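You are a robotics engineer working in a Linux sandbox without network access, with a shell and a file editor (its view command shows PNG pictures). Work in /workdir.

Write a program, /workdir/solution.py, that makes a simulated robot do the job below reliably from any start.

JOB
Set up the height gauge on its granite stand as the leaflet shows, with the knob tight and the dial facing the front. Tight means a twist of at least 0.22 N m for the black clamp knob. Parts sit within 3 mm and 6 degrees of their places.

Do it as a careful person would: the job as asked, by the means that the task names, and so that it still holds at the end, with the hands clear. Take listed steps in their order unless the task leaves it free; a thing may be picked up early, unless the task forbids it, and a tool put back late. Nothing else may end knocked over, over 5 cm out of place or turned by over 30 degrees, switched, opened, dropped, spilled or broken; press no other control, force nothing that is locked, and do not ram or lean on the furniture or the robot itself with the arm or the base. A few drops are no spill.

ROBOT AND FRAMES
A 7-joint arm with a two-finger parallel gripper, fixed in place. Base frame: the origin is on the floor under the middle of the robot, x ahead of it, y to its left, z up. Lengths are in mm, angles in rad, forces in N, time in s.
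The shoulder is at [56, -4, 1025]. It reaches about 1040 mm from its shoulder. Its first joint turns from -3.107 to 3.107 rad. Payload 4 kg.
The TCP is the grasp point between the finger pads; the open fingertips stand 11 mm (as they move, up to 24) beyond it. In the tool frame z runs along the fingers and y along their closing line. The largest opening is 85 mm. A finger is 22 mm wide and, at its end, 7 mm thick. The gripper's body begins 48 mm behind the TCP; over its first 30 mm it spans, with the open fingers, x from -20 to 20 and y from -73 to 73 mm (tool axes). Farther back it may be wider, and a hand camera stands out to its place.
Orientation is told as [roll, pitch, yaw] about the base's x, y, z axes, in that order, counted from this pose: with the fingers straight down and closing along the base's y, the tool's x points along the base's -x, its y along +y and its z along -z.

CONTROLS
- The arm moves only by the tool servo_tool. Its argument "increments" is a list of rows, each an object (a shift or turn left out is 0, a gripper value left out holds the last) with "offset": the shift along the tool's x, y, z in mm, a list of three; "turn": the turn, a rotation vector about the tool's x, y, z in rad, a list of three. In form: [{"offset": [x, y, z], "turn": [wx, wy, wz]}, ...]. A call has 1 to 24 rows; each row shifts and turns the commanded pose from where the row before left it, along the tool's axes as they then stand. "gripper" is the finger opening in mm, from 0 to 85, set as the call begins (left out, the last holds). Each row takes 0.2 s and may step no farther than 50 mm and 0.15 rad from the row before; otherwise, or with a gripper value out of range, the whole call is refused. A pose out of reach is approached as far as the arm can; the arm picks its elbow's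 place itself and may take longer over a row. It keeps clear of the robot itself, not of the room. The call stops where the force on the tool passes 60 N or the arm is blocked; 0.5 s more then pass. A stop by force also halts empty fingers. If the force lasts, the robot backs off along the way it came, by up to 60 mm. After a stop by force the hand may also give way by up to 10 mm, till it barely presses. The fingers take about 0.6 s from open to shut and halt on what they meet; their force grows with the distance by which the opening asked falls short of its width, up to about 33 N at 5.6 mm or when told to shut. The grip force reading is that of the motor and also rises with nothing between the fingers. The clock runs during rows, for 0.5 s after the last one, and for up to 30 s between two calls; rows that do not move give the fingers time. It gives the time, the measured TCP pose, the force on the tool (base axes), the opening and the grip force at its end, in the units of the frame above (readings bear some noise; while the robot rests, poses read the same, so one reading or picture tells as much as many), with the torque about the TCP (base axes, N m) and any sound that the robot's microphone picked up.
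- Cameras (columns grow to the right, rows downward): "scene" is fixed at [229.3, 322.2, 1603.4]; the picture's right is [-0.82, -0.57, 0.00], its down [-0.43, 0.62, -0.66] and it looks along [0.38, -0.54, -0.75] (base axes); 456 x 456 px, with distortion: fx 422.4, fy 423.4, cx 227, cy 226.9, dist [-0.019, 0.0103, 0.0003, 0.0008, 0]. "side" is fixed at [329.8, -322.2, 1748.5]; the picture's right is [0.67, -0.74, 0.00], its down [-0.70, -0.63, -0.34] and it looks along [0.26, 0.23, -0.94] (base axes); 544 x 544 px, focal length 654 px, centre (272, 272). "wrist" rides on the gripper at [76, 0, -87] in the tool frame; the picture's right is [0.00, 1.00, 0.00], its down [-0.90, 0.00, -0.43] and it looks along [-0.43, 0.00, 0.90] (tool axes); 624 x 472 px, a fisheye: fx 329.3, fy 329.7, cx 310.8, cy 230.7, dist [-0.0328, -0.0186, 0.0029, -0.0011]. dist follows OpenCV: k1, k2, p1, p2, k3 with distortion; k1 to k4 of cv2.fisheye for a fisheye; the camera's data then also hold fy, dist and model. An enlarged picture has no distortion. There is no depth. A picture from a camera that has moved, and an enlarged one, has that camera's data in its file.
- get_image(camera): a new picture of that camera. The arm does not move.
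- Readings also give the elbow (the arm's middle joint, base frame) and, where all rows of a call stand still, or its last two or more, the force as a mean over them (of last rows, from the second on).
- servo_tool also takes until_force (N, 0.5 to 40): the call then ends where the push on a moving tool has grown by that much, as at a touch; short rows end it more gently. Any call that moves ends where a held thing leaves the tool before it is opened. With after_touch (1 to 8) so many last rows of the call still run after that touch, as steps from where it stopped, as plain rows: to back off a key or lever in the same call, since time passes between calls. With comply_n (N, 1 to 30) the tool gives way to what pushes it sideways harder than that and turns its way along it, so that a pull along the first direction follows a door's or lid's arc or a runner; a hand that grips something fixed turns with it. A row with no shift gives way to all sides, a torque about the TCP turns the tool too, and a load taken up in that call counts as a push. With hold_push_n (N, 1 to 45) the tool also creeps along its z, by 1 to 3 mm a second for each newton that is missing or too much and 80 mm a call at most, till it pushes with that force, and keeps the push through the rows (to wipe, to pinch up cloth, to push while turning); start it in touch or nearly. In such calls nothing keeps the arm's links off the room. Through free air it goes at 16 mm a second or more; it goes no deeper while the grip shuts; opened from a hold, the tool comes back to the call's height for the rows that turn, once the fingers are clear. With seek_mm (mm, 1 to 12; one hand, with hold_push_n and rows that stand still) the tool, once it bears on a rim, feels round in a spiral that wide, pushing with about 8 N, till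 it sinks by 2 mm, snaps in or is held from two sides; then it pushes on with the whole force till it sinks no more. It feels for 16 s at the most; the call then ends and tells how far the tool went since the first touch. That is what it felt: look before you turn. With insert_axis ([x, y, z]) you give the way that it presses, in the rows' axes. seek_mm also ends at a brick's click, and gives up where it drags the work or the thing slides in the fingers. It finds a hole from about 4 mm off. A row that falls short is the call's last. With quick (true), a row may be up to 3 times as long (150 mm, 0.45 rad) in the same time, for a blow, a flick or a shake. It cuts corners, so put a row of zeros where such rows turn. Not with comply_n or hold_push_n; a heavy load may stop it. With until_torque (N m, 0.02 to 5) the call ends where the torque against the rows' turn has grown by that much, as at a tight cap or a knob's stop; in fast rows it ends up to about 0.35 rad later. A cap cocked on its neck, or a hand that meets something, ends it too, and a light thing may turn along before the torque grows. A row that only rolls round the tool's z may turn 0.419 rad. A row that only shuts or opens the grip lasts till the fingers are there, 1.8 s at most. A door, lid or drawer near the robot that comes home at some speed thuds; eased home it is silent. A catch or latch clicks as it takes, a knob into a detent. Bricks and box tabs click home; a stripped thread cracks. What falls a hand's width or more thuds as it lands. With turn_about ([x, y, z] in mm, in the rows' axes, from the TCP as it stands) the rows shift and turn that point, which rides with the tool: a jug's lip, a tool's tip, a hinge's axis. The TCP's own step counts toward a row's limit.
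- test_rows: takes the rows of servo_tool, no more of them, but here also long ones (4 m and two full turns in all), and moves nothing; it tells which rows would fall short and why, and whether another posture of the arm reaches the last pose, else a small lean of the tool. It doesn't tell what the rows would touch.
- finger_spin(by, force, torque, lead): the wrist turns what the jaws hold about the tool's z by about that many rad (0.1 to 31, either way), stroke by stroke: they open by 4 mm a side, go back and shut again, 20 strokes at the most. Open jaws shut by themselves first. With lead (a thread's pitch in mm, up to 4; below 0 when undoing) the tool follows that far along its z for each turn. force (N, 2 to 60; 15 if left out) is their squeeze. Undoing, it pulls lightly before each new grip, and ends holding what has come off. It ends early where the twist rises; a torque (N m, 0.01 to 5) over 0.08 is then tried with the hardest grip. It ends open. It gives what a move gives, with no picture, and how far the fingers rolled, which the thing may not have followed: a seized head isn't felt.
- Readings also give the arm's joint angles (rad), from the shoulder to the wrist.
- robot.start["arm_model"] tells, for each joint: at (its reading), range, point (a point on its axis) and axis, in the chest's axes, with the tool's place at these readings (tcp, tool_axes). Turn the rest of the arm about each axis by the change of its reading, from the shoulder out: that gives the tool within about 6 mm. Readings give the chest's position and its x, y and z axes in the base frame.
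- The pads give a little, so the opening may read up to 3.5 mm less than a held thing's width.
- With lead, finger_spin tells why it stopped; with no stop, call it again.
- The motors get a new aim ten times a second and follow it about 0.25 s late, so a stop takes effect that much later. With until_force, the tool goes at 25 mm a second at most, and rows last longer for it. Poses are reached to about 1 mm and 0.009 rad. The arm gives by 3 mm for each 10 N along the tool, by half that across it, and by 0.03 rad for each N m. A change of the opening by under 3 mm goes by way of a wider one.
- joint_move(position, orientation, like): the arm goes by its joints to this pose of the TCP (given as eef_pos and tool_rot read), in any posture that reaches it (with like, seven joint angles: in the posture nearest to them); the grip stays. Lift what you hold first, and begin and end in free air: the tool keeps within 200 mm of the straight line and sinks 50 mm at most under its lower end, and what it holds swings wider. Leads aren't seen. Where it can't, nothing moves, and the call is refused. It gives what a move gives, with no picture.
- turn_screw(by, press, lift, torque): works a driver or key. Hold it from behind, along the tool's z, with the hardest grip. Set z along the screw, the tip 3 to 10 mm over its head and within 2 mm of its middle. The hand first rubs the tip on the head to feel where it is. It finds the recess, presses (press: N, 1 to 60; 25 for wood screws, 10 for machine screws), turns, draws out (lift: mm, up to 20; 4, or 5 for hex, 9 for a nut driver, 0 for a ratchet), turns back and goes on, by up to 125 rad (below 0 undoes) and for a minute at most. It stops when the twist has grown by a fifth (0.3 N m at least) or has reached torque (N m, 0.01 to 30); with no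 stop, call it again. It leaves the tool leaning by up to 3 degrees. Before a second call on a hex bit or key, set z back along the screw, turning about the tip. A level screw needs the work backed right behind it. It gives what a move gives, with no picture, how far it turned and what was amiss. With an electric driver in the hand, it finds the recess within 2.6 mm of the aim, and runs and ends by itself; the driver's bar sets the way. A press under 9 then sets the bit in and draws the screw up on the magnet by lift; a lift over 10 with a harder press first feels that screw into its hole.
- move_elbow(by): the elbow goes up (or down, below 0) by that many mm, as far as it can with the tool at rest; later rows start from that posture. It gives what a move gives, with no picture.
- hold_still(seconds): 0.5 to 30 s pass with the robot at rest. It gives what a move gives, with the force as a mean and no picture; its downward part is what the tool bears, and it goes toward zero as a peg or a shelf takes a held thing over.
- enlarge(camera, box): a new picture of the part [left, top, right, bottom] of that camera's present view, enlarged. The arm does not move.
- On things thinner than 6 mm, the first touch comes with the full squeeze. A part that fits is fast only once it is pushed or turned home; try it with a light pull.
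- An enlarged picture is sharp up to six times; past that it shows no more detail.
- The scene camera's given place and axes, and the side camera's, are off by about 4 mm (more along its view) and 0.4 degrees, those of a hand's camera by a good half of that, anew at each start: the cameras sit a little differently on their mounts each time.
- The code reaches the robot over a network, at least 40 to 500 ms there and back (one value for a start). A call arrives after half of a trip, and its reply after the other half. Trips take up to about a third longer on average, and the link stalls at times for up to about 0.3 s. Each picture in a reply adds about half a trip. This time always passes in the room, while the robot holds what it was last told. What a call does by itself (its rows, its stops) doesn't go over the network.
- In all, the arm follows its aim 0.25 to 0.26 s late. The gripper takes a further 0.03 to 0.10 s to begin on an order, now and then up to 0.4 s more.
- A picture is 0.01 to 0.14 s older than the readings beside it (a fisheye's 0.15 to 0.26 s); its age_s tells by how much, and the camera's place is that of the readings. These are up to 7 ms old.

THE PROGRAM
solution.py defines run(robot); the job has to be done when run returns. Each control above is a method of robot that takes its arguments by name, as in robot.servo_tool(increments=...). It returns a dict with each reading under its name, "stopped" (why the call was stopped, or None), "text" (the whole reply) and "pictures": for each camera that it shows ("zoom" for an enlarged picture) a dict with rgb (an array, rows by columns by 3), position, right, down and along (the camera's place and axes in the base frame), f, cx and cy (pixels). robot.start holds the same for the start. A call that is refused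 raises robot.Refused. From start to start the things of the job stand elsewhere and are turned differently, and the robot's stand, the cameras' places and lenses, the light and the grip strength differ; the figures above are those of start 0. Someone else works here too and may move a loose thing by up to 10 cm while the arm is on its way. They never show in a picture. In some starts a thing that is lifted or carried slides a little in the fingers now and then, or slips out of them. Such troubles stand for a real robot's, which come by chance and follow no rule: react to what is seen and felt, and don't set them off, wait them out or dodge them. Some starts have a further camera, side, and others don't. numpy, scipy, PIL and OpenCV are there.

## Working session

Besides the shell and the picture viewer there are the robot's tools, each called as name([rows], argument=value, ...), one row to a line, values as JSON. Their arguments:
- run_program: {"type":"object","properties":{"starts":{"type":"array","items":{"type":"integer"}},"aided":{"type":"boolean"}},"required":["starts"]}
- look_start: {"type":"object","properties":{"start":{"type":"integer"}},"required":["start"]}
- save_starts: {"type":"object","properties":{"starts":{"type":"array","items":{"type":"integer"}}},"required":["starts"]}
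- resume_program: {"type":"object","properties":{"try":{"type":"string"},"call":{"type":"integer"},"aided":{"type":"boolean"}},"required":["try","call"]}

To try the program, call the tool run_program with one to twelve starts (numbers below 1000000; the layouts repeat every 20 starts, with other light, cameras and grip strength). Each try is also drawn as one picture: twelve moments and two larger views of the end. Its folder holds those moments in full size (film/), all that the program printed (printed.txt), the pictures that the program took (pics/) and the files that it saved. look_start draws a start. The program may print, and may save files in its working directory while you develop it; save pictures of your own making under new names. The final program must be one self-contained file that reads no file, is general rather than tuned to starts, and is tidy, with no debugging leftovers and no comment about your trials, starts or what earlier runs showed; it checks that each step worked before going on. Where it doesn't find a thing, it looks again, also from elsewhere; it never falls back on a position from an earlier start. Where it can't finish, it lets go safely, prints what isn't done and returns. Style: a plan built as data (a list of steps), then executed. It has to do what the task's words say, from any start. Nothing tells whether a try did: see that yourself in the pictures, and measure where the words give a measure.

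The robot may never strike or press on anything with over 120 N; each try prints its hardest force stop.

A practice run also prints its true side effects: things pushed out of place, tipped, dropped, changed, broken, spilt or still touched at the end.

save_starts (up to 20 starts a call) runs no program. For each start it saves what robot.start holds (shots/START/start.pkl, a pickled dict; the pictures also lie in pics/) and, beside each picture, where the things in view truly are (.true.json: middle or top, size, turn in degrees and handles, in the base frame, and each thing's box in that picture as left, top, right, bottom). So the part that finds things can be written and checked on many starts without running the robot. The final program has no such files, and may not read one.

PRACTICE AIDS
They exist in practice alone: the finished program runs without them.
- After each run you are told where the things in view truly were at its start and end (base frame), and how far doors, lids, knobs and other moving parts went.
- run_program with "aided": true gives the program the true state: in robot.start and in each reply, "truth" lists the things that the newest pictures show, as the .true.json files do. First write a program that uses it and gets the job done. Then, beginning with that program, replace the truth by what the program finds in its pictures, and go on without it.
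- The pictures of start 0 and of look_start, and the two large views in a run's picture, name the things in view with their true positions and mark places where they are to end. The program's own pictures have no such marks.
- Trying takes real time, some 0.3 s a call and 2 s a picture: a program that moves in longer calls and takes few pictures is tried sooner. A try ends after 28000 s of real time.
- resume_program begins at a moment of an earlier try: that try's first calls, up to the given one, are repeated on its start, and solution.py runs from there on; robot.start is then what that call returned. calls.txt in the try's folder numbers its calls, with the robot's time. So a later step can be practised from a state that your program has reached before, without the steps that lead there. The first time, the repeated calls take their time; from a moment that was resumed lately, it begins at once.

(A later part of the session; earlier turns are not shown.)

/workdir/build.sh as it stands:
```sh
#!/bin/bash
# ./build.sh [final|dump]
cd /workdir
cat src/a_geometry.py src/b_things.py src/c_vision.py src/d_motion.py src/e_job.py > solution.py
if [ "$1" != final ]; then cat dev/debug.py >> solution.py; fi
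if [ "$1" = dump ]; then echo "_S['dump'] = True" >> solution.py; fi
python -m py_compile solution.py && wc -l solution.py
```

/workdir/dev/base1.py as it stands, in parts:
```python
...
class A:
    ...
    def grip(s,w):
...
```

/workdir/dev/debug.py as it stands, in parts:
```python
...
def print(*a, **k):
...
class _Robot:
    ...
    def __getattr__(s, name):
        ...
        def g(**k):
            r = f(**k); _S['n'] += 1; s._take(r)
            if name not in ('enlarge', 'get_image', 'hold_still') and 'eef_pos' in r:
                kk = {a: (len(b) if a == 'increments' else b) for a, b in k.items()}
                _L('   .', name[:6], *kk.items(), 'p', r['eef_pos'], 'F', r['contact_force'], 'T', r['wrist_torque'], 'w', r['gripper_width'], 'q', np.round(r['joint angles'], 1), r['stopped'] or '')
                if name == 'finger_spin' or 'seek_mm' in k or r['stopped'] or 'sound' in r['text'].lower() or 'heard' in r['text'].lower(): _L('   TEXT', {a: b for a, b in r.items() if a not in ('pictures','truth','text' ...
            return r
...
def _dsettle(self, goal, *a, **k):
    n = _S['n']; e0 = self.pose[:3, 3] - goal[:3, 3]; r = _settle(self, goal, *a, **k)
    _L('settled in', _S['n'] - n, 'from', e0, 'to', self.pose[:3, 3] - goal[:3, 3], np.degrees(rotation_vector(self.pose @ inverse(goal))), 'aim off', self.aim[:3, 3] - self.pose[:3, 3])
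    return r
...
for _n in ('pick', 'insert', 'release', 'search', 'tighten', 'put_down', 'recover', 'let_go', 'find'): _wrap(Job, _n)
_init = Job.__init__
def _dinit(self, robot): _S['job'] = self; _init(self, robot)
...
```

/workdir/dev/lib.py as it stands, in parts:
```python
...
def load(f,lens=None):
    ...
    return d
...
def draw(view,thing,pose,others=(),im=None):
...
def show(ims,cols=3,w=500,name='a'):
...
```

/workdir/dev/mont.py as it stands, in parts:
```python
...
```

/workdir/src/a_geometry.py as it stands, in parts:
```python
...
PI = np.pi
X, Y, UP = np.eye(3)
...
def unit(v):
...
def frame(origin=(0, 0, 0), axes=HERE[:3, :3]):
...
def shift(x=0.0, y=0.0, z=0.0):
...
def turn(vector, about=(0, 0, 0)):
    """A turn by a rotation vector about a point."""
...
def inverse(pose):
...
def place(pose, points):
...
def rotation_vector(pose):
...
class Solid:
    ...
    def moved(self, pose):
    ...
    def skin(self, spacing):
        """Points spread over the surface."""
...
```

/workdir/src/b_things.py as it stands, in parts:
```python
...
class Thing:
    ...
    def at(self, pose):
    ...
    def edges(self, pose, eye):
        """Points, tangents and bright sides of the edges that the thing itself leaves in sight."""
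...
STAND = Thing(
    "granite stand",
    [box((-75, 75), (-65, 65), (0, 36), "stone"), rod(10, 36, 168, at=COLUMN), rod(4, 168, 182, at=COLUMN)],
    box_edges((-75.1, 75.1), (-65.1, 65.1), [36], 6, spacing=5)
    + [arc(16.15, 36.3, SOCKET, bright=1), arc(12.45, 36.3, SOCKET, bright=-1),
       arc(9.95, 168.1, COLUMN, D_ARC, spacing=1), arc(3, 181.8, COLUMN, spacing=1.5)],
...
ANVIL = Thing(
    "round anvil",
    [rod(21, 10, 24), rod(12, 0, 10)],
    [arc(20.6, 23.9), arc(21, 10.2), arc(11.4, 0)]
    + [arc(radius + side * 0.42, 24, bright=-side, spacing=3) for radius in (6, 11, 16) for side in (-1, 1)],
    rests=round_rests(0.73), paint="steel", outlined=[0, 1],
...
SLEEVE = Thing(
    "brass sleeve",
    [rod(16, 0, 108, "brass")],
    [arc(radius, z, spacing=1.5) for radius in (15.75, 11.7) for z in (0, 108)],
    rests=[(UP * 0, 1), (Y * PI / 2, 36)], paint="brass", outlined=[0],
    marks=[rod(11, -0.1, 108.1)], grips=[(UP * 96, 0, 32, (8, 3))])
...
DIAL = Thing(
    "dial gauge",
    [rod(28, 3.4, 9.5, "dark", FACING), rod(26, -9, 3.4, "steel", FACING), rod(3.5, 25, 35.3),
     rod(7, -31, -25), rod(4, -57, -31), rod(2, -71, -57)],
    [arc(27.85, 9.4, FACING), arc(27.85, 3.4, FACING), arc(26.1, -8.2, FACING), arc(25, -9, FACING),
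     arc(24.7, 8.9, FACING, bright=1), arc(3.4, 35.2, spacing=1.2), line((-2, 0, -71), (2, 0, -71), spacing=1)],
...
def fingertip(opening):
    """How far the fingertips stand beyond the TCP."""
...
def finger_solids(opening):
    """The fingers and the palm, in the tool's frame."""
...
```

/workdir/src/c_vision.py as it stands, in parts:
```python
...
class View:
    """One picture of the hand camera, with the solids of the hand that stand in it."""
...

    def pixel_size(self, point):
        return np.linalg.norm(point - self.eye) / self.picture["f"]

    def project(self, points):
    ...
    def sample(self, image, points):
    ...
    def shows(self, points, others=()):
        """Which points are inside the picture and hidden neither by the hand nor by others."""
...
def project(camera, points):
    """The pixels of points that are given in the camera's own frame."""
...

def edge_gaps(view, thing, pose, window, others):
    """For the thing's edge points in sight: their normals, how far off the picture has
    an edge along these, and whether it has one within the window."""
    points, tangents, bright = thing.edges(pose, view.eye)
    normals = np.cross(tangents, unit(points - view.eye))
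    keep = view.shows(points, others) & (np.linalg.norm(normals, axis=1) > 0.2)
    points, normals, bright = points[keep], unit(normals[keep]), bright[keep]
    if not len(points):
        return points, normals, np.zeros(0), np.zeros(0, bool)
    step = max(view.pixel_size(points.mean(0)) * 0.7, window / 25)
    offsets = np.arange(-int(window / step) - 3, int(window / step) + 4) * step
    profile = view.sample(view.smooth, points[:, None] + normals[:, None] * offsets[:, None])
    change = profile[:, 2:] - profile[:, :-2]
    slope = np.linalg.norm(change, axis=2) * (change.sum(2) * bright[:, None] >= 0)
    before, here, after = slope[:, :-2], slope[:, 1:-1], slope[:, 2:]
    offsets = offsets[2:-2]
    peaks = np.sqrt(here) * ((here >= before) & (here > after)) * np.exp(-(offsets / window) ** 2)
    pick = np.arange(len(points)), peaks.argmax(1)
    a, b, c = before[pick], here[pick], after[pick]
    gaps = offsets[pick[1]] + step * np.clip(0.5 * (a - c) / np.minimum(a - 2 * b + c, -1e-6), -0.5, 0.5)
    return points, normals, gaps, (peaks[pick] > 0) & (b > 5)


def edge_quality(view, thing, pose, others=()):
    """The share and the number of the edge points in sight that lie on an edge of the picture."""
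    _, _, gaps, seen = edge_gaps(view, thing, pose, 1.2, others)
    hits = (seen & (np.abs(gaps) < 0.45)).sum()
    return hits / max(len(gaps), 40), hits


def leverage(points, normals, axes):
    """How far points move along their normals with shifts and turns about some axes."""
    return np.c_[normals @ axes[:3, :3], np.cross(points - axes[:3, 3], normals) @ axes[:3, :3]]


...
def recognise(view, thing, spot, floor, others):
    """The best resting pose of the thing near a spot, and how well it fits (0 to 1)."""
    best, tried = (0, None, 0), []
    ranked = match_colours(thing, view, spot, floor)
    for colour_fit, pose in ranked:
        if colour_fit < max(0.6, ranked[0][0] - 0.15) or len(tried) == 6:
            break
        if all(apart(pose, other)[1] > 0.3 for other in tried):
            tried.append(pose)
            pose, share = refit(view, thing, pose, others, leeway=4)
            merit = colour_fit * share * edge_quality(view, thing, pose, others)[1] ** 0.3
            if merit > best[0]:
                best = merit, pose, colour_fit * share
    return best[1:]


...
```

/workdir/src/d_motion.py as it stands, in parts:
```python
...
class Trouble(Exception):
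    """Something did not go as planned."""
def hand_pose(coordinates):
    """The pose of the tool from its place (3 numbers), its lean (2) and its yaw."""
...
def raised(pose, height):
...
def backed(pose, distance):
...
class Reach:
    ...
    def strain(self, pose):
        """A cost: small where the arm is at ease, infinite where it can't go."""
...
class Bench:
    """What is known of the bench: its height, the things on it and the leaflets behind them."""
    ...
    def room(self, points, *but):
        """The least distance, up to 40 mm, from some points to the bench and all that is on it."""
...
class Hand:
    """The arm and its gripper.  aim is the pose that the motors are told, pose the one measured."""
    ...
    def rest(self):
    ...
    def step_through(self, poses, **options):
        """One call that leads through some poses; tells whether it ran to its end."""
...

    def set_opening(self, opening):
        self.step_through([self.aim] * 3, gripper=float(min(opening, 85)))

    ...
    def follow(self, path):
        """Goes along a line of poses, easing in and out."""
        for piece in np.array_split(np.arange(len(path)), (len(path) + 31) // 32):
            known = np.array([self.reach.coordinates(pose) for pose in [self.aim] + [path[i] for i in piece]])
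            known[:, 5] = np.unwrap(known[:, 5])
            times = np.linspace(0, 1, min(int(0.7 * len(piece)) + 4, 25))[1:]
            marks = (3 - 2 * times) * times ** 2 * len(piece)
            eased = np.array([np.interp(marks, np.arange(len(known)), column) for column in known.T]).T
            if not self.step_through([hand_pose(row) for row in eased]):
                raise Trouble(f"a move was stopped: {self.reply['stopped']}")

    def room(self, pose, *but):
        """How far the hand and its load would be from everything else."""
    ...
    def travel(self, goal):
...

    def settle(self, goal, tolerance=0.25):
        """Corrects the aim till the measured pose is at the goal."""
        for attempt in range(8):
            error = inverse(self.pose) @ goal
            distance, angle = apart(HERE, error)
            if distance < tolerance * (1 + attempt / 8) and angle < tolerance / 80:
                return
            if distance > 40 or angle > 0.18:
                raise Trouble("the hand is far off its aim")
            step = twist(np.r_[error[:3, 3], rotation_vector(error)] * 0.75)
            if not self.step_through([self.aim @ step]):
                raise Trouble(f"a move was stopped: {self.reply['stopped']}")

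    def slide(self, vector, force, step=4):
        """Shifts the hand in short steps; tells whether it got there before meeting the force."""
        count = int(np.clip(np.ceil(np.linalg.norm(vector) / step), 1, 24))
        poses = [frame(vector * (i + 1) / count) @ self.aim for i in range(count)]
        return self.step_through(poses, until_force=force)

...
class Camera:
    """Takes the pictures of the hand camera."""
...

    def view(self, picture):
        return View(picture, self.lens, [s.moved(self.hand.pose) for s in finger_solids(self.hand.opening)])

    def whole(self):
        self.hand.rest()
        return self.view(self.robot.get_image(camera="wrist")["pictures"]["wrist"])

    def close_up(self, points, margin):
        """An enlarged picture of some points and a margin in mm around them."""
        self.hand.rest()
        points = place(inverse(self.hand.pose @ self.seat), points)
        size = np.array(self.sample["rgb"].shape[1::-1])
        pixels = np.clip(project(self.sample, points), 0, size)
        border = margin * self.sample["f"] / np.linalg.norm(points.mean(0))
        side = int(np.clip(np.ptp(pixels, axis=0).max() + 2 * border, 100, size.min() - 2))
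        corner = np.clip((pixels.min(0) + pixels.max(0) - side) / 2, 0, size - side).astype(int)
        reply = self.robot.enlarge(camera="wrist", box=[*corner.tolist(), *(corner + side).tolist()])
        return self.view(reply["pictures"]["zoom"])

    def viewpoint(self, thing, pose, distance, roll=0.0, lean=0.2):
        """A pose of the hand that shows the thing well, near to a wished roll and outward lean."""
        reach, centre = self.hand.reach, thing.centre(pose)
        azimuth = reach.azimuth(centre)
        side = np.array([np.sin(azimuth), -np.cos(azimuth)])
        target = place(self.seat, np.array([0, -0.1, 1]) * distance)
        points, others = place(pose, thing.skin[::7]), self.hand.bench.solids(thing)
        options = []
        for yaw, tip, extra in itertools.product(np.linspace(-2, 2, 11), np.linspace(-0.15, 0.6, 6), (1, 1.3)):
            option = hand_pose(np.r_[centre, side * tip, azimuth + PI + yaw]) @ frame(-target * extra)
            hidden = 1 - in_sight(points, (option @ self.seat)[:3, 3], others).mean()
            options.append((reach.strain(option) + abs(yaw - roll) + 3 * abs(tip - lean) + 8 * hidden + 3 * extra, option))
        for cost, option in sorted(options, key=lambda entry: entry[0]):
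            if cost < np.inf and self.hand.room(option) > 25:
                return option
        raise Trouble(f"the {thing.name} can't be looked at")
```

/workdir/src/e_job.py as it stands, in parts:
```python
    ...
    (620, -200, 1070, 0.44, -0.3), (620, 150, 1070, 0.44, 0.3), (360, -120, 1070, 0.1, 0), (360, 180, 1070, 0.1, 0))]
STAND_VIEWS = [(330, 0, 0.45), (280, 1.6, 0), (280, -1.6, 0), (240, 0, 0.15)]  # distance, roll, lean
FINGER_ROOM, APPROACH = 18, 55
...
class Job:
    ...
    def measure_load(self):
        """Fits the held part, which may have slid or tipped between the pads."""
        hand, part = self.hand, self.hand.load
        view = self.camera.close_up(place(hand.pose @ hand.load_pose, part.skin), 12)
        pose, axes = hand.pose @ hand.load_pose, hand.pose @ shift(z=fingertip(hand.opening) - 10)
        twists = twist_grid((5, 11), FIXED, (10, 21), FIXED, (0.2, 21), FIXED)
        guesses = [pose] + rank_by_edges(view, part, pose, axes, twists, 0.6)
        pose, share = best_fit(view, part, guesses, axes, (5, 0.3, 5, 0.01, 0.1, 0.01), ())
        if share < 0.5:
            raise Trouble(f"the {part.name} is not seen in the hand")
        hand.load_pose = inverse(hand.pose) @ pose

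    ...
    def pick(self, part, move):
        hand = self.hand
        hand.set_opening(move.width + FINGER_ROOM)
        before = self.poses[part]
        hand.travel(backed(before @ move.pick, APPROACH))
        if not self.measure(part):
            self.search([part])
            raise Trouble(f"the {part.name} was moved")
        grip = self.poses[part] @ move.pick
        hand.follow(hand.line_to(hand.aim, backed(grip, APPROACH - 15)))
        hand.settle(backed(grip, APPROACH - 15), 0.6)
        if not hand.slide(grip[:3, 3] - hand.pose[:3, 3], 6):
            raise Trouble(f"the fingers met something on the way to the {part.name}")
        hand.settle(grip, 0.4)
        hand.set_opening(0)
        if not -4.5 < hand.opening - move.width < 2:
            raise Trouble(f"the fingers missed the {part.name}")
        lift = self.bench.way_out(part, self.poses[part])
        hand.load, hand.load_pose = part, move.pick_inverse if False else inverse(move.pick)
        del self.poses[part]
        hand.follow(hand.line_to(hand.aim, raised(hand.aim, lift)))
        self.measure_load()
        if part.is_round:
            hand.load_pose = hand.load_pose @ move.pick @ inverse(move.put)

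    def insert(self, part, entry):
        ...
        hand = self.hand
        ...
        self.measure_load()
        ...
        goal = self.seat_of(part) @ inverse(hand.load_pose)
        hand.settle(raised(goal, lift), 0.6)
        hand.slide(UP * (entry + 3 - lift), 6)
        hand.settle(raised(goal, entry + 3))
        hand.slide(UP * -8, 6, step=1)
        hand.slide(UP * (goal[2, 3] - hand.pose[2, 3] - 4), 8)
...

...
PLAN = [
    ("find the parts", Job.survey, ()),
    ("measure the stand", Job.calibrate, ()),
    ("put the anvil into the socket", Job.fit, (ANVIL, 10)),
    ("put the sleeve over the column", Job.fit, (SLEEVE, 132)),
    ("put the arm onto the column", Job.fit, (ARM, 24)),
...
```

```bash
cd /workdir
python - <<'E'
s=open('src/c_vision.py').read()
a=s.index('def edge_gaps'); b=s.index('def leverage')
s=s[:a]+'''def edge_gaps(view, thing, pose, window, others):
    """For the thing's edge points in sight: their normals, how far off the picture has
    an edge along these, and whether it has one within the window."""
    points, tangents, bright = thing.edges(pose, view.eye)
    normals = np.cross(tangents, unit(points - view.eye))
    keep = view.shows(points, others) & (np.linalg.norm(normals, axis=1) > 0.2)
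    points, normals, bright = points[keep], unit(normals[keep]), bright[keep]
    if not len(points):
        return points, normals, np.zeros(0), np.zeros(0, bool)
    step = np.maximum(view.pixel_size(points) * 0.7, window / 15)
    offsets = np.arange(-18, 19) * step[:, None]
    profile = view.sample(view.smooth, points[:, None] + normals[:, None] * offsets[..., None])
    change = profile[:, 2:] - profile[:, :-2]
    slope = np.linalg.norm(change, axis=2) * (change.sum(2) * bright[:, None] >= 0)
    before, here, after = slope[:, :-2], slope[:, 1:-1], slope[:, 2:]
    offsets = offsets[:, 2:-2]
    is_peak = (here >= before) & (here > after) & (np.abs(offsets) < window + step[:, None])
    peaks = np.sqrt(here) * is_peak * np.exp(-(offsets / window) ** 2)
    pick = np.arange(len(points)), peaks.argmax(1)
    a, b, c = before[pick], here[pick], after[pick]
    gaps = offsets[pick] + step * np.clip(0.5 * (a - c) / np.minimum(a - 2 * b + c, -1e-6), -0.5, 0.5)
    return points, normals, gaps, (peaks[pick] > 0) & (b > 4)


def edge_quality(view, thing, pose, others=()):
    """The share and the number of the edge points in sight that lie on an edge of the picture."""
    _, _, gaps, seen = edge_gaps(view, thing, pose, 1.2, others)
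    hits = (seen & (np.abs(gaps) < 0.45)).sum()
    return hits / max(len(gaps), 30), hits


'''+s[b:]
s=s.replace('''    def pixel_size(self, point):
        return np.linalg.norm(point - self.eye) / self.picture["f"]''','''    def pixel_size(self, points):
        return np.linalg.norm(points - self.eye, axis=-1) / self.picture["f"]''')
s=s.replace('''            merit = colour_fit * share * edge_quality(view, thing, pose, others)[1] ** 0.3
''','''            merit = colour_fit * share * edge_quality(view, thing, pose, others)[1] ** 0.3 * (1 + 0.1 * pose[2, 2])
''')
open('src/c_vision.py','w').write(s)

s=open('src/d_motion.py').read()
a=s.index('    def settle'); b=s.index('    def slide')
s=s[:a]+'''    def settle(self, goal, point=UP * 0, tolerance=0.6):
        """Corrects the aim till a point that rides with the tool is where the goal has it."""
        for _ in range(6):
            error = place(goal, point) - place(self.pose, point)
            angle = rotation_vector(goal @ inverse(self.pose))
            askew = np.linalg.norm(angle) > 0.011
            if np.linalg.norm(error * [1, 1, 0.5]) < tolerance and not askew:
                return
            if np.linalg.norm(error) > 15 or np.linalg.norm(angle) > 0.14:
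                raise Trouble("the hand is far off its aim")
            gain = 1 - 0.7 / max(np.linalg.norm(error), 1.4)
            self.insist([frame(error * gain) @ turn(angle * 0.7 * askew, place(self.aim, point)) @ self.aim])

'''+s[b:]
s=s.replace('''    def set_opening(self''','''    def insist(self, poses):
        if not self.step_through(poses):
            raise Trouble(f"a move was stopped: {self.reply['stopped']}")

    def set_opening(self''')
s=s.replace('''            if not self.step_through([hand_pose(row) for row in eased]):
                raise Trouble(f"a move was stopped: {self.reply['stopped']}")
''','''            self.insist([hand_pose(row) for row in eased])
''')
a=s.index('    def close_up'); b=s.index('    def viewpoint')
s=s[:a]+'''    def close_up(self, points, margin):
        """An enlarged picture of those of some points that are ahead, and a margin in mm around them."""
        self.hand.rest()
        points = place(inverse(self.hand.pose @ self.seat), points)
        ahead = unit(points)[:, 2]
        points = points[ahead > min(0.82, ahead.max() - 0.2)]
        size = np.array(self.sample["rgb"].shape[1::-1])
        pixels = np.clip(project(self.sample, points), 0, size)
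        border = margin * self.sample["f"] / np.linalg.norm(points.mean(0))
        side = int(np.clip(np.ptp(pixels, axis=0).max() + 2 * border, 100, 400))
        corner = np.clip((pixels.min(0) + pixels.max(0) - side) / 2, 0, size - side).astype(int)
        reply = self.robot.enlarge(camera="wrist", box=[*corner.tolist(), *(corner + side).tolist()])
        return self.view(reply["pictures"]["zoom"])

'''+s[b:]
s=s.replace('''    def view(self, picture):
        return View(picture, self.lens, [s.moved(self.hand.pose) for s in finger_solids(self.hand.opening)])
''','''    def view(self, picture):
        return View(picture, self.lens, [s.moved(self.hand.pose) for s in finger_solids(self.hand.opening)])

    def hand_at(self, view):
        """The hand's pose as the picture tells it, which is finer than its reading."""
        return view.given @ inverse(self.seat)
''')
open('src/d_motion.py','w').write(s)

s=open('src/e_job.py').read()
s=s.replace("[(330, 0, 0.45), (280, 1.6, 0), (280, -1.6, 0), (240, 0, 0.15)]","[(380, 0, 0.45), (280, 1.6, 0.3), (240, 0, 0), (240, 0, 0.6), (280, -1.6, 0.3)]")
s=s.replace('''        pose, axes = hand.pose @ hand.load_pose, hand.pose @ shift(z=fingertip(hand.opening) - 10)
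''','''        tool = self.camera.hand_at(view)
        pose, axes = tool @ hand.load_pose, tool @ shift(z=fingertip(hand.opening) - 10)
''').replace("hand.load_pose = inverse(hand.pose) @ pose","hand.load_pose = inverse(tool) @ pose")
s=s.replace("move.pick_inverse if False else inverse(move.pick)","inverse(move.pick)")
s=s.replace('''        hand.settle(backed(grip, APPROACH - 15), 0.6)
        if not hand.slide(grip[:3, 3] - hand.pose[:3, 3], 6):''','''        hand.settle(backed(grip, APPROACH - 15), tolerance=1.5)
        if not hand.slide(grip[:3, 2] * (APPROACH - 15), 6):''').replace("hand.settle(grip, 0.4)","hand.settle(grip, tolerance=0.8)")
s=s.replace('''        hand.settle(raised(goal, lift), 0.6)
        hand.slide(UP * (entry + 3 - lift), 6)
        hand.settle(raised(goal, entry + 3))
''','''        tip = place(hand.load_pose, UP * part.skin[:, 2].min())
        hand.settle(raised(goal, lift), tip, 1.0)
        hand.slide(UP * (entry + 2.5 - lift), 6)
        hand.settle(raised(goal, entry + 2.5), tip)
''')
open('src/e_job.py','w').write(s)
s=open('dev/debug.py').read()
s=s.replace("_init = Job.__init__","PLAN = [(a, getattr(Job, b.__name__), *c) for a, b, *c in PLAN]\n_init = Job.__init__")
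s=s.replace("e0 = self.pose[:3, 3] - goal[:3, 3]; r","pt = a[0] if a else UP * 0; e0 = place(self.pose, pt) - place(goal, pt); r").replace("'to', self.pose[:3, 3] - goal[:3, 3],","'to', place(self.pose, pt) - place(goal, pt),")
s=s.replace("'q', np.round(r['joint angles'], 1), ","")
open('dev/debug.py','w').write(s)
E
./build.sh dump
```

```text
1266 solution.py
```

run_program(starts=[25], aided=true)

```text
start 25: the program ran to its end; ended at 187 s after 115 calls; force stops 0; side effects: none; picture: runs/011_start25/film.png
truly, at the start (base frame, mm): granite gauge stand middle [627.0, -95.0, 831.0], turned -97.0 degrees; round anvil middle [688.0, 69.0, 752.0], turned 28.0 degrees; brass height sleeve middle [477.0, -100.0, 794.0], turned -119.0 degrees; blue gauge arm middle [462.0, -240.0, 752.0], turned -147.0 degrees; dial gauge middle [671.0, -295.0, 801.0], turned -67.0 degrees; black clamp knob middle [583.0, -237.0, 751.0], turned 22.0 degrees; anvil holder middle [520.0, 90.0, 747.0], turned -90.0 degrees
truly, at the end (base frame, mm): granite gauge stand middle [627.0, -95.0, 831.0], turned -97.0 degrees; round anvil middle [598.0, -91.0, 780.0], turned -36.0 degrees; brass height sleeve middle [663.0, -99.0, 832.0], turned -111.0 degrees; blue gauge arm middle [478.0, -262.0, 752.0], turned -135.0 degrees; dial gauge middle [671.0, -295.0, 801.0], turned -67.0 degrees; black clamp knob middle [583.0, -237.0, 751.0], turned 22.0 degrees; gauge holder middle [671.0, -295.0, 764.0], turned -67.0 degrees; worn felt middle [590.0, -530.0, 752.0], turned -90.0 degrees; anvil holder middle [520.0, 90.0, 747.0], turned -90.0 degrees
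put the anvil into the socket: the round anvil was moved
put the arm onto the column: a move was stopped: stopped in row 10: the held thing left the tool; the commanded pose is now the measured one
```

```bash
cd /workdir/runs/011_start25; cat > ../../dev/lg.sh <<'E'
#!/bin/bash
# lg.sh rundir [from-pattern]
sed -e "s/('increments', \([0-9]*\))/n\1/; s/servo_ //; s/  */ /g; s/, /,/g" $1/log.txt | awk -v a=${2:-0} -v b=${3:-9999} '$1>=a && $1<=b' | cut -c1-${W:-200}
E
chmod +x ../../dev/lg.sh; ../../dev/lg.sh . 17 | grep -v "\. n[0-9]* p" ; ../../dev/lg.sh . 104 | grep "\. n"
```

```text
 17 26.6 recognise black knob 0.86 [ 588.15 -234.12 750.2 ] yaw -0.0 tilt 0.7 | true [583.0,-237.0,751.0] 22.0 0
 18 26.6 recognise dial gauge 0.56 [ 676.44 -293.35 800.6 ] yaw -67.1 tilt 0.8 | true [671.0,-295.0,801.0] -67.0 0
 21 37.8 >> calibrate
 24 43.3 fit granite stand 0.94 n 238 [632.66 -92.96 827.38] yaw -96.8 tilt 0.7 | true [627.0,-95.0,831.0] -97.0 0
 27 49.7 fit granite stand 0.94 n 233 [627.82 -92.96 825.83] yaw -96.5 tilt 0.6 | true [627.0,-95.0,831.0] -97.0 0
 30 56.3 fit granite stand 0.87 n 204 [629.4 -93. 827.33] yaw -96.7 tilt 0.6 | true [627.0,-95.0,831.0] -97.0 0
 33 60.0 fit granite stand 0.93 n 235 [631.41 -93.03 828.07] yaw -96.8 tilt 0.7 | true [627.0,-95.0,831.0] -97.0 0
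 36 66.4 fit granite stand 0.94 n 235 [630.73 -96.46 827.72] yaw -96.8 tilt 0.4 | true [627.0,-95.0,831.0] -97.0 0
 36 66.4 << calibrate mount [ 1.21 1.2 -4.8 ] [-0.52 0.17 -0.27] bench 741.20 [627.81 -94.35 832.2 ] yaw -96.5 tilt 0.1 | true [627.0,-95.0,831.0] -97.0 0 cpu 1.7
 36 66.4 >> plan_move round anvil
 36 66.4 << plan_move cost 2.37 w 42 pick [691.67 72.17 772.52 0.01 -0.14 3.2 ] [594.35 0.01 0.78 -0.06] put [596.7 -89.28 801.92 -0.1 -0.08 2.24] [521.11 0.14 0.7 -0.89] cpu 0.4
 36 66.4 >> pick round anvil
 37 68.6 . n3 ('gripper',60.0) p [575.7,-104.7,998.0] F [-1.1,-0.7,-0.1] T [0.01,-0.03,-0.01] w 60.0 
 40 75.2 fit round anvil 0.00 n 0 [688.07 77.36 750.18] yaw 10.3 tilt 0.6 | true [673.0,127.0,752.0] 29.0 0
 40 75.2 >> search
 44 81.0 recognise round anvil 0.89 [673.4 128.12 752.49] yaw -0.0 tilt 0.4 | true [673.0,127.0,752.0] 29.0 0
 44 81.0 PRINT put the anvil into the socket: the round anvil was moved
 44 81.0 >> plan_move round anvil
 44 81.0 << plan_move cost 2.40 w 42 pick [671.17 127.62 774.85 0.03 -0.13 3.4 ] [584.83 0.01 0.76 0.06] put [596.7 -89.28 801.92 -0.1 -0.08 2.24] [521.11 0.14 0.7 -0.89] cpu 0.3
 44 81.0 >> pick round anvil
 45 84.0 . n3 ('gripper',60.0) p [439.4,0.3,1090.1] F [0.1,0.1,0.5] T [0.02,0.0,0.0] w 60.5 
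 48 89.5 fit round anvil 0.90 n 214 [673.62 126.8 753.92] yaw -3.4 tilt 0.0 | true [673.0,127.0,752.0] 29.0 0
 49 91.2 settled in 0 from [-0.14 -0.36 0.55] to [-0.14 -0.36 0.55] [ 0.12 0.09 -0.18] aim off [ 0.14 0.36 -0.55]
 50 94.0 . n11 ('until_force',6) p [671.6,126.5,777.4] F [0.2,-0.1,0.0] T [0.02,0.0,0.01] w 59.8 
 50 94.0 settled in 0 from [0.07 0.12 1.11] to [0.07 0.12 1.11] [ 0.12 0.09 -0.07] aim off [-0.07 -0.12 -1.11]
 51 95.4 . n3 ('gripper',0.0) p [671.4,126.7,777.4] F [-0.1,0.4,-0.6] T [0.01,0.0,-0.02] w 42.2 
 54 97.7 fit round anvil 0.94 n 212 [673.23 126.81 762.24] yaw -3.6 tilt 0.2 | true [672.0,127.0,760.0] 29.0 0
 54 97.7 load change in tool frame [-1.32 0.19 0.71] [-0.05 0.13 -0.01]
 54 97.7 >> insert round anvil 10
 59 106.8 fit round anvil 0.89 n 202 [599.13 -91.79 796.38] yaw -96.3 tilt 0.2 | true [598.0,-91.0,794.0] -34.0 0
 59 106.8 load change in tool frame [ 0.02 0. -0.04] [-0.05 -0.17 -0.01]
 60 106.8 fit granite stand 0.59 n 44 [628.57 -95.28 832.33] yaw -96.4 tilt 0.1 | true [627.0,-95.0,831.0] -97.0 0
 62 109.0 settled in 2 from [-0.69 0.8 0.71] to [0.21 0.4 0.01] [0.34 0.3 0.23] aim off [-0.39 -0.06 -0.86]
 63 109.8 . n1 ('until_force',6) p [598.0,-90.7,815.1] F [-0.7,0.5,-2.1] T [0.01,0.0,-0.04] w 42.2 
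 68 113.8 settled in 5 from [-0.49 0.6 -0.29] to [0.08 0.48 0.12] [-0.02 0.01 0.06] aim off [-0.04 -1.64 -1.25]
 69 115.5 . n8 ('until_force',6) p [598.1,-91.2,815.5] F [-3.1,1.4,1.0] T [0.03,0.11,0.01] w 42.2 stopped in row 5: the force on the tool changed by as much as was asked; the commanded pose now lies o
 69 115.5 TEXT {'stopped': "stopped in row 5: the force on the tool changed by as much as was asked; the commanded pose now lies on the row's line,as far along as the tool got",'gripper_width': 42.2,'
 70 116.7 . n5 ('until_force',8) p [598.5,-93.3,815.6] F [-0.9,0.3,-0.3] T [-0.02,0.03,0.01] w 42.2 stopped in row 3: the force on the tool changed by as much as was asked; the commanded pose now lies
 70 116.7 TEXT {'stopped': "stopped in row 3: the force on the tool changed by as much as was asked; the commanded pose now lies on the row's line,as far along as the tool got",'gripper_width': 42.2,'
 70 116.7 >> release
 71 118.1 . n3 ('gripper',60.0) p [598.5,-92.9,815.6] F [-0.7,0.6,0.6] T [0.01,-0.02,0.03] w 60.5 
 74 120.8 fit round anvil 0.97 n 232 [598.66 -91.7 782.66] yaw -102.0 tilt 0.9 | true [598.0,-91.0,780.0] -36.0 0
 74 120.8 >> plan_move brass sleeve
 74 120.8 << plan_move cost 4.45 w 32 pick [481.36 -96.68 849.65 0. -0.01 2.88] [450.05 0.01 0.75 -0.03] put [664.28 -99.26 888.55 -0. -0. 3.03] [635.95 0. 1.23 0.05] cpu 1.7
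 74 120.8 >> pick brass sleeve
 75 124.2 . n3 ('gripper',50.0) p [594.3,-86.0,870.4] F [-0.5,-0.2,-0.1] T [-0.02,0.01,0.0] w 50.3 
 78 128.1 fit brass sleeve 0.99 n 217 [478.06 -99.59 794.73] yaw 0.3 tilt 0.5 | true [477.0,-100.0,794.0] -119.0 0
 79 129.6 settled in 0 from [ 0.1 0.72 -1.1 ] to [ 0.1 0.72 -1.1 ] [ 0.27 -0.04 -0.36] aim off [-0.1 -0.72 1.1 ]
 80 132.2 . n10 ('until_force',6) p [477.2,-98.3,851.3] F [-0.3,0.1,-0.2] T [0.03,-0.02,-0.04] w 50.3 
 82 133.8 settled in 2 from [-0.41 1.31 -0.6 ] to [ 0.19 -0.19 0.7 ] [ 0.24 -0.15 -0.36] aim off [ 0.25 -1.19 -0.12]
 83 135.2 . n3 ('gripper',0.0) p [477.7,-100.0,852.5] F [-0.5,-0.4,0.4] T [0.0,-0.07,0.04] w 30.6 
 86 137.7 fit brass sleeve 0.95 n 174 [478.53 -99.27 802.69] yaw -0.1 tilt 0.5 | true [477.0,-99.0,801.0] -120.0 0
 86 137.7 load change in tool frame [-1.2 0.24 -0.35] [-0.14 -0.09 -0.01]
 86 137.7 >> insert brass sleeve 132
 91 146.7 fit brass sleeve 0.96 n 175 [665.21 -98.94 984.65] yaw -96.8 tilt 0.9 | true [664.0,-99.0,983.0] -111.0 1
 91 146.7 load change in tool frame [0.49 0.03 0.04] [-0.06 0.7 0. ]
 92 146.7 fit granite stand 0.90 n 77 [627.68 -94.76 832.27] yaw -96.4 tilt 0.1 | true [627.0,-95.0,831.0] -97.0 0
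 94 148.9 settled in 2 from [ 1.16 -0.37 -0.17] to [ 0.07 0.54 -0.06] [-0.02 0.27 0.1 ] aim off [ 0.03 -1.33 0.61]
 95 150.5 . n5 ('until_force',6) p [664.9,-98.6,1023.1] F [-1.0,-1.4,-5.1] T [0.01,0.02,0.01] w 30.6 
 95 150.5 settled in 0 from [-0.11 0.12 0.43] to [-0.11 0.12 0.43] [-0.04 0.15 0.1 ] aim off [ 0.43 -0.93 0.11]
 96 152.7 . n8 ('until_force',6) p [664.7,-97.9,1014.4] F [0.5,-0.6,-3.8] T [-0.06,0.02,-0.01] w 30.6 
 97 158.8 . n24 ('until_force',8) p [664.4,-99.0,891.0] F [-2.3,0.0,-2.7] T [-0.04,0.06,0.0] w 30.6 stopped in row 24: the force on the tool changed by as much as was asked; the commanded pose now lie
 97 158.8 TEXT {'stopped': "stopped in row 24: the force on the tool changed by as much as was asked; the commanded pose now lies on the row's line,as far along as the tool got",'gripper_width': 30.6,
 97 158.8 >> release
 98 160.3 . n3 ('gripper',50.0) p [666.0,-99.5,890.9] F [-0.5,-0.4,-0.1] T [0.0,0.02,0.03] w 49.4 
101 163.0 fit brass sleeve 0.90 n 168 [663.93 -98.67 833.05] yaw -92.8 tilt 0.4 | true [663.0,-99.0,832.0] -111.0 0
101 163.0 >> plan_move blue arm
101 163.0 << plan_move cost 3.52 w 34 pick [ 476.01 -252.33 768.21 0.03 -0. 2.14] [493.36 0.04 0.68 -0.42] put [648.45 -97.04 918.28 -0. -0. 3.03] [629.6 0. 1.26 0.05] cpu 0.2
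101 163.0 >> pick blue arm
102 165.2 . n3 ('gripper',52.0) p [666.2,-98.2,946.3] F [-0.3,-0.1,0.0] T [-0.01,0.01,0.03] w 52.0 
107 174.2 fit blue arm 1.00 n 175 [ 462.05 -239.84 752.01] yaw -146.9 tilt 0.7 | true [462.0,-240.0,752.0] -147.0 0
109 176.5 settled in 1 from [ 1.58 0.81 -2.58] to [0.98 0.01 0.12] [-0.01 -0.42 -0.05] aim off [-2.2 -0.65 1.89]
110 179.3 . n11 ('until_force',6) p [471.9,-253.6,773.4] F [-0.9,0.6,0.5] T [-0.02,-0.01,-0.01] w 52.0 
110 179.3 settled in 0 from [0.58 0.05 0.51] to [0.58 0.05 0.51] [-0.01 -0.42 -0.05] aim off [-1.81 -0.68 1.49]
111 180.9 . n3 ('gripper',0.0) p [471.7,-253.5,773.7] F [-0.3,0.7,0.1] T [-0.04,-0.06,-0.01] w 33.9 
114 183.2 fit blue arm 0.92 n 93 [ 463.38 -239.91 762.57] yaw -147.1 tilt 0.3 | true [462.0,-240.0,760.0] -147.0 0
114 183.2 load change in tool frame [-0.35 0.07 -2.24] [ 0.07 -0.26 0.02]
114 183.2 >> insert blue arm 24
115 186.5 TEXT {'stopped': 'stopped in row 10: the held thing left the tool; the commanded pose is now the measured one','gripper_width': 0.2,'grasp_force': 15.9,"joints allow a turn about the tool's 
115 186.5 PRINT put the arm onto the column: a move was stopped: stopped in row 10: the held thing left the tool; the commanded pose is now the measured one
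115 186.5 END round anvil [0.12 0.93 3.02] [ 0.76 0.24 -5.66]
115 186.5 END brass sleeve [-0.27 0.75 1.73] [0.31 0.14 3.6 ]
115 186.5 END black knob [ 142.79 -59.8 -170.11] [ 0.71 -0.25 96.37]
115 186.5 cpu 20.991702272
104 170.5 . n14 p [475.8,-252.1,997.5] F [0.1,-0.2,0.1] T [0.01,0.01,-0.03] w 52.0 
105 173.1 . n10 p [477.7,-252.8,821.2] F [0.6,0.4,0.6] T [-0.01,0.0,-0.02] w 52.0 
108 175.7 . n3 p [473.4,-252.8,810.3] F [-0.2,-0.5,0.4] T [0.02,0.02,0.0] w 52.0 
109 176.5 . n1 p [472.8,-253.6,813.0] F [0.5,-0.2,0.4] T [-0.03,0.02,0.02] w 52.0 
110 179.3 . n11 ('until_force',6) p [471.9,-253.6,773.4] F [-0.9,0.6,0.5] T [-0.02,-0.01,-0.01] w 52.0 
111 180.9 . n3 ('gripper',0.0) p [471.7,-253.5,773.7] F [-0.3,0.7,0.1] T [-0.04,-0.06,-0.01] w 33.9 
112 182.1 . n3 p [471.8,-253.5,781.6] F [-0.1,0.3,-1.9] T [-0.05,-0.06,0.04] w 33.9 
115 186.5 . n12 p [470.9,-251.6,945.1] F [0.2,0.0,0.3] T [-0.01,0.0,0.0] w 0.2 stopped in row 10: the held thing left the tool; the commanded pose is now the measured one
```

```bash
cd /workdir/runs/011_start25; python ../../dev/mont.py ../../pics/a.png 3 500 f060*.jpg f074*.jpg f091*.jpg f092*.jpg f101*.jpg f114*.jpg; sed -n '69,71p;97,98p' calls.txt | cut -c1-150
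```

```text
69 115.5 s servo_tool
70 116.7 s servo_tool
71 118.1 s servo_tool
97 158.8 s servo_tool
98 160.3 s servo_tool
```

View /workdir/pics/a.png

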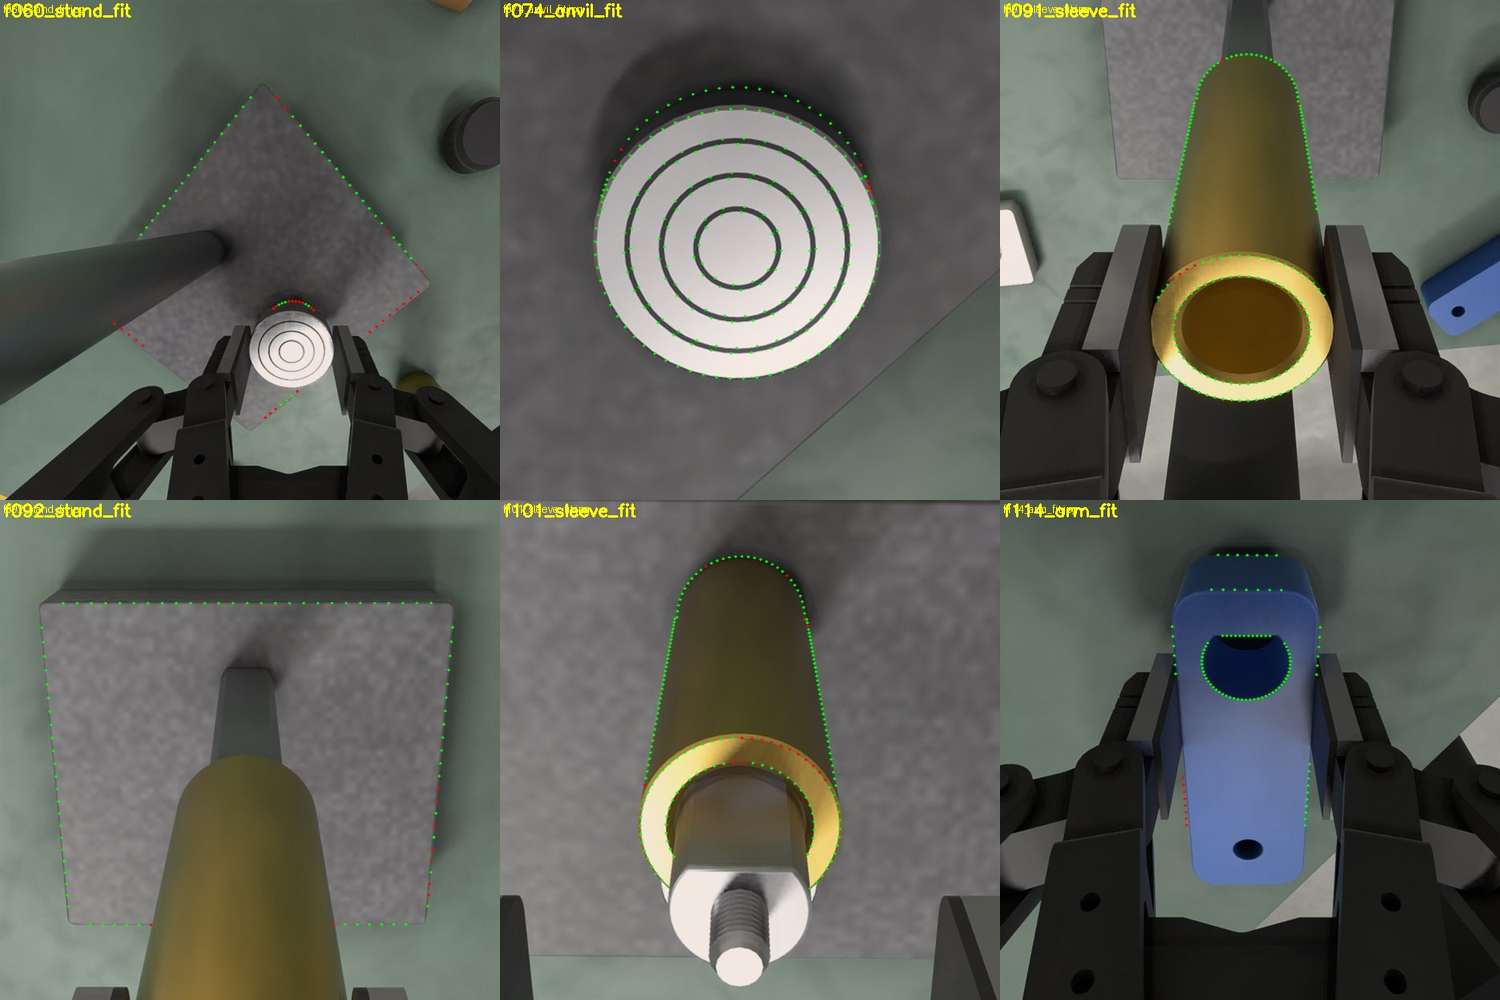

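```bash
cd /workdir; cat src/a_geometry.py src/b_things.py src/c_vision.py src/d_motion.py > solution.py; cat >> solution.py <<'E'
def run(robot):
    import pickle
    b=Bench(740); h=Hand(robot,b)
    robot.start['pictures']=robot.get_image(camera='wrist')['pictures']
    if 'arm_model' not in robot.start: print('no model')
    c=Camera(robot,h)
    b.poses[STAND]=frame((627,-95,740))@turn(UP*np.radians(-96.5))
    b.poses[DIAL]=frame((671,-295,819))@turn(UP*np.radians(-67))
    h.set_opening(85)
    out=[]
    for P,d,mm in (((640,-95,780),230,55),((598,-91,780),200,30),((663,-99,900),170,35)):
      for tip in (.75,.3):
        o=hand_pose(np.r_[P,0,0,PI/2-.1])@turn(Y*-tip)
        o=o@frame(-place(c.seat,np.array([0,-.1,1])*d))
        print(o[:3,3].round(),h.reach.strain(o),h.room(o))
        if h.room(o)<10: continue
        h.travel(o); v=c.close_up(np.array([P],float),mm); out.append(v.picture)
    pickle.dump(out,open('side.pkl','wb'))
E
```

```text
(no output)
```

resume_program(try="011_start25", call=100)

```text
start 25: the program ran to its end; ended at 187 s after 18 calls; force stops 0; side effects: none; picture: runs/012_start25/film.png
truly, at the start (base frame, mm): granite gauge stand middle [627.0, -95.0, 831.0], turned -97.0 degrees; round anvil middle [688.0, 69.0, 752.0], turned 28.0 degrees; brass height sleeve middle [477.0, -100.0, 794.0], turned -119.0 degrees; blue gauge arm middle [462.0, -240.0, 752.0], turned -147.0 degrees; dial gauge middle [671.0, -295.0, 801.0], turned -67.0 degrees; black clamp knob middle [583.0, -237.0, 751.0], turned 22.0 degrees; anvil holder middle [520.0, 90.0, 747.0], turned -90.0 degrees
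truly, at the end (base frame, mm): granite gauge stand middle [627.0, -95.0, 831.0], turned -97.0 degrees; round anvil middle [598.0, -91.0, 780.0], turned -36.0 degrees; brass height sleeve middle [663.0, -99.0, 832.0], turned -111.0 degrees; blue gauge arm middle [462.0, -240.0, 752.0], turned -147.0 degrees; dial gauge middle [671.0, -295.0, 801.0], turned -67.0 degrees; black clamp knob middle [583.0, -237.0, 751.0], turned 22.0 degrees; gauge holder middle [671.0, -295.0, 764.0], turned -67.0 degrees; leaflet middle [897.0, -2.0, 873.0], turned -72.0 degrees; anvil holder middle [520.0, 90.0, 747.0], turned -90.0 degrees
[ 630. -185.  874.] 0.1440223444106319 39.84627727638865
[ 635. -135.  904.] 0.18059998289283913 21.25537272901953
[ 591. -154.  861.] 0.12673618149857505 39.56297902791573
[ 595. -113.  880.] 0.1738863208184697 0.5177395271204077
[ 659. -136.  967.] 0.17160714477849498 40
[ 662. -103.  976.] 0.19961100599365492 40
```

```bash
cd /workdir/dev; cat > t7.py <<'E'
from lib import *
d=load('/workdir/runs/011_start25/f101_sleeve_fit.pkl'); lens=d['view'].lens
st=load('/workdir/runs/011_start25/f092_stand_fit.pkl')['pose']
ims=[]
for p in pickle.load(open('/workdir/runs/012_start25/side.pkl','rb')):
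    v=View(p,lens,[]); im=draw(v,STAND,st,SLEEVE.at(st@SEATS[SLEEVE])+ANVIL.at(st@SEATS[ANVIL]))
    im=np.uint8(255*(im/255)**.7)
    for t in (SLEEVE,ANVIL): im=draw(v,t,st@SEATS[t],STAND.at(st)[:1],im)
    ims.append(im)
show([ims[i] for i in (0,2,3,4)],2,700)
E
python t7.py
```

```text
(no output)
```

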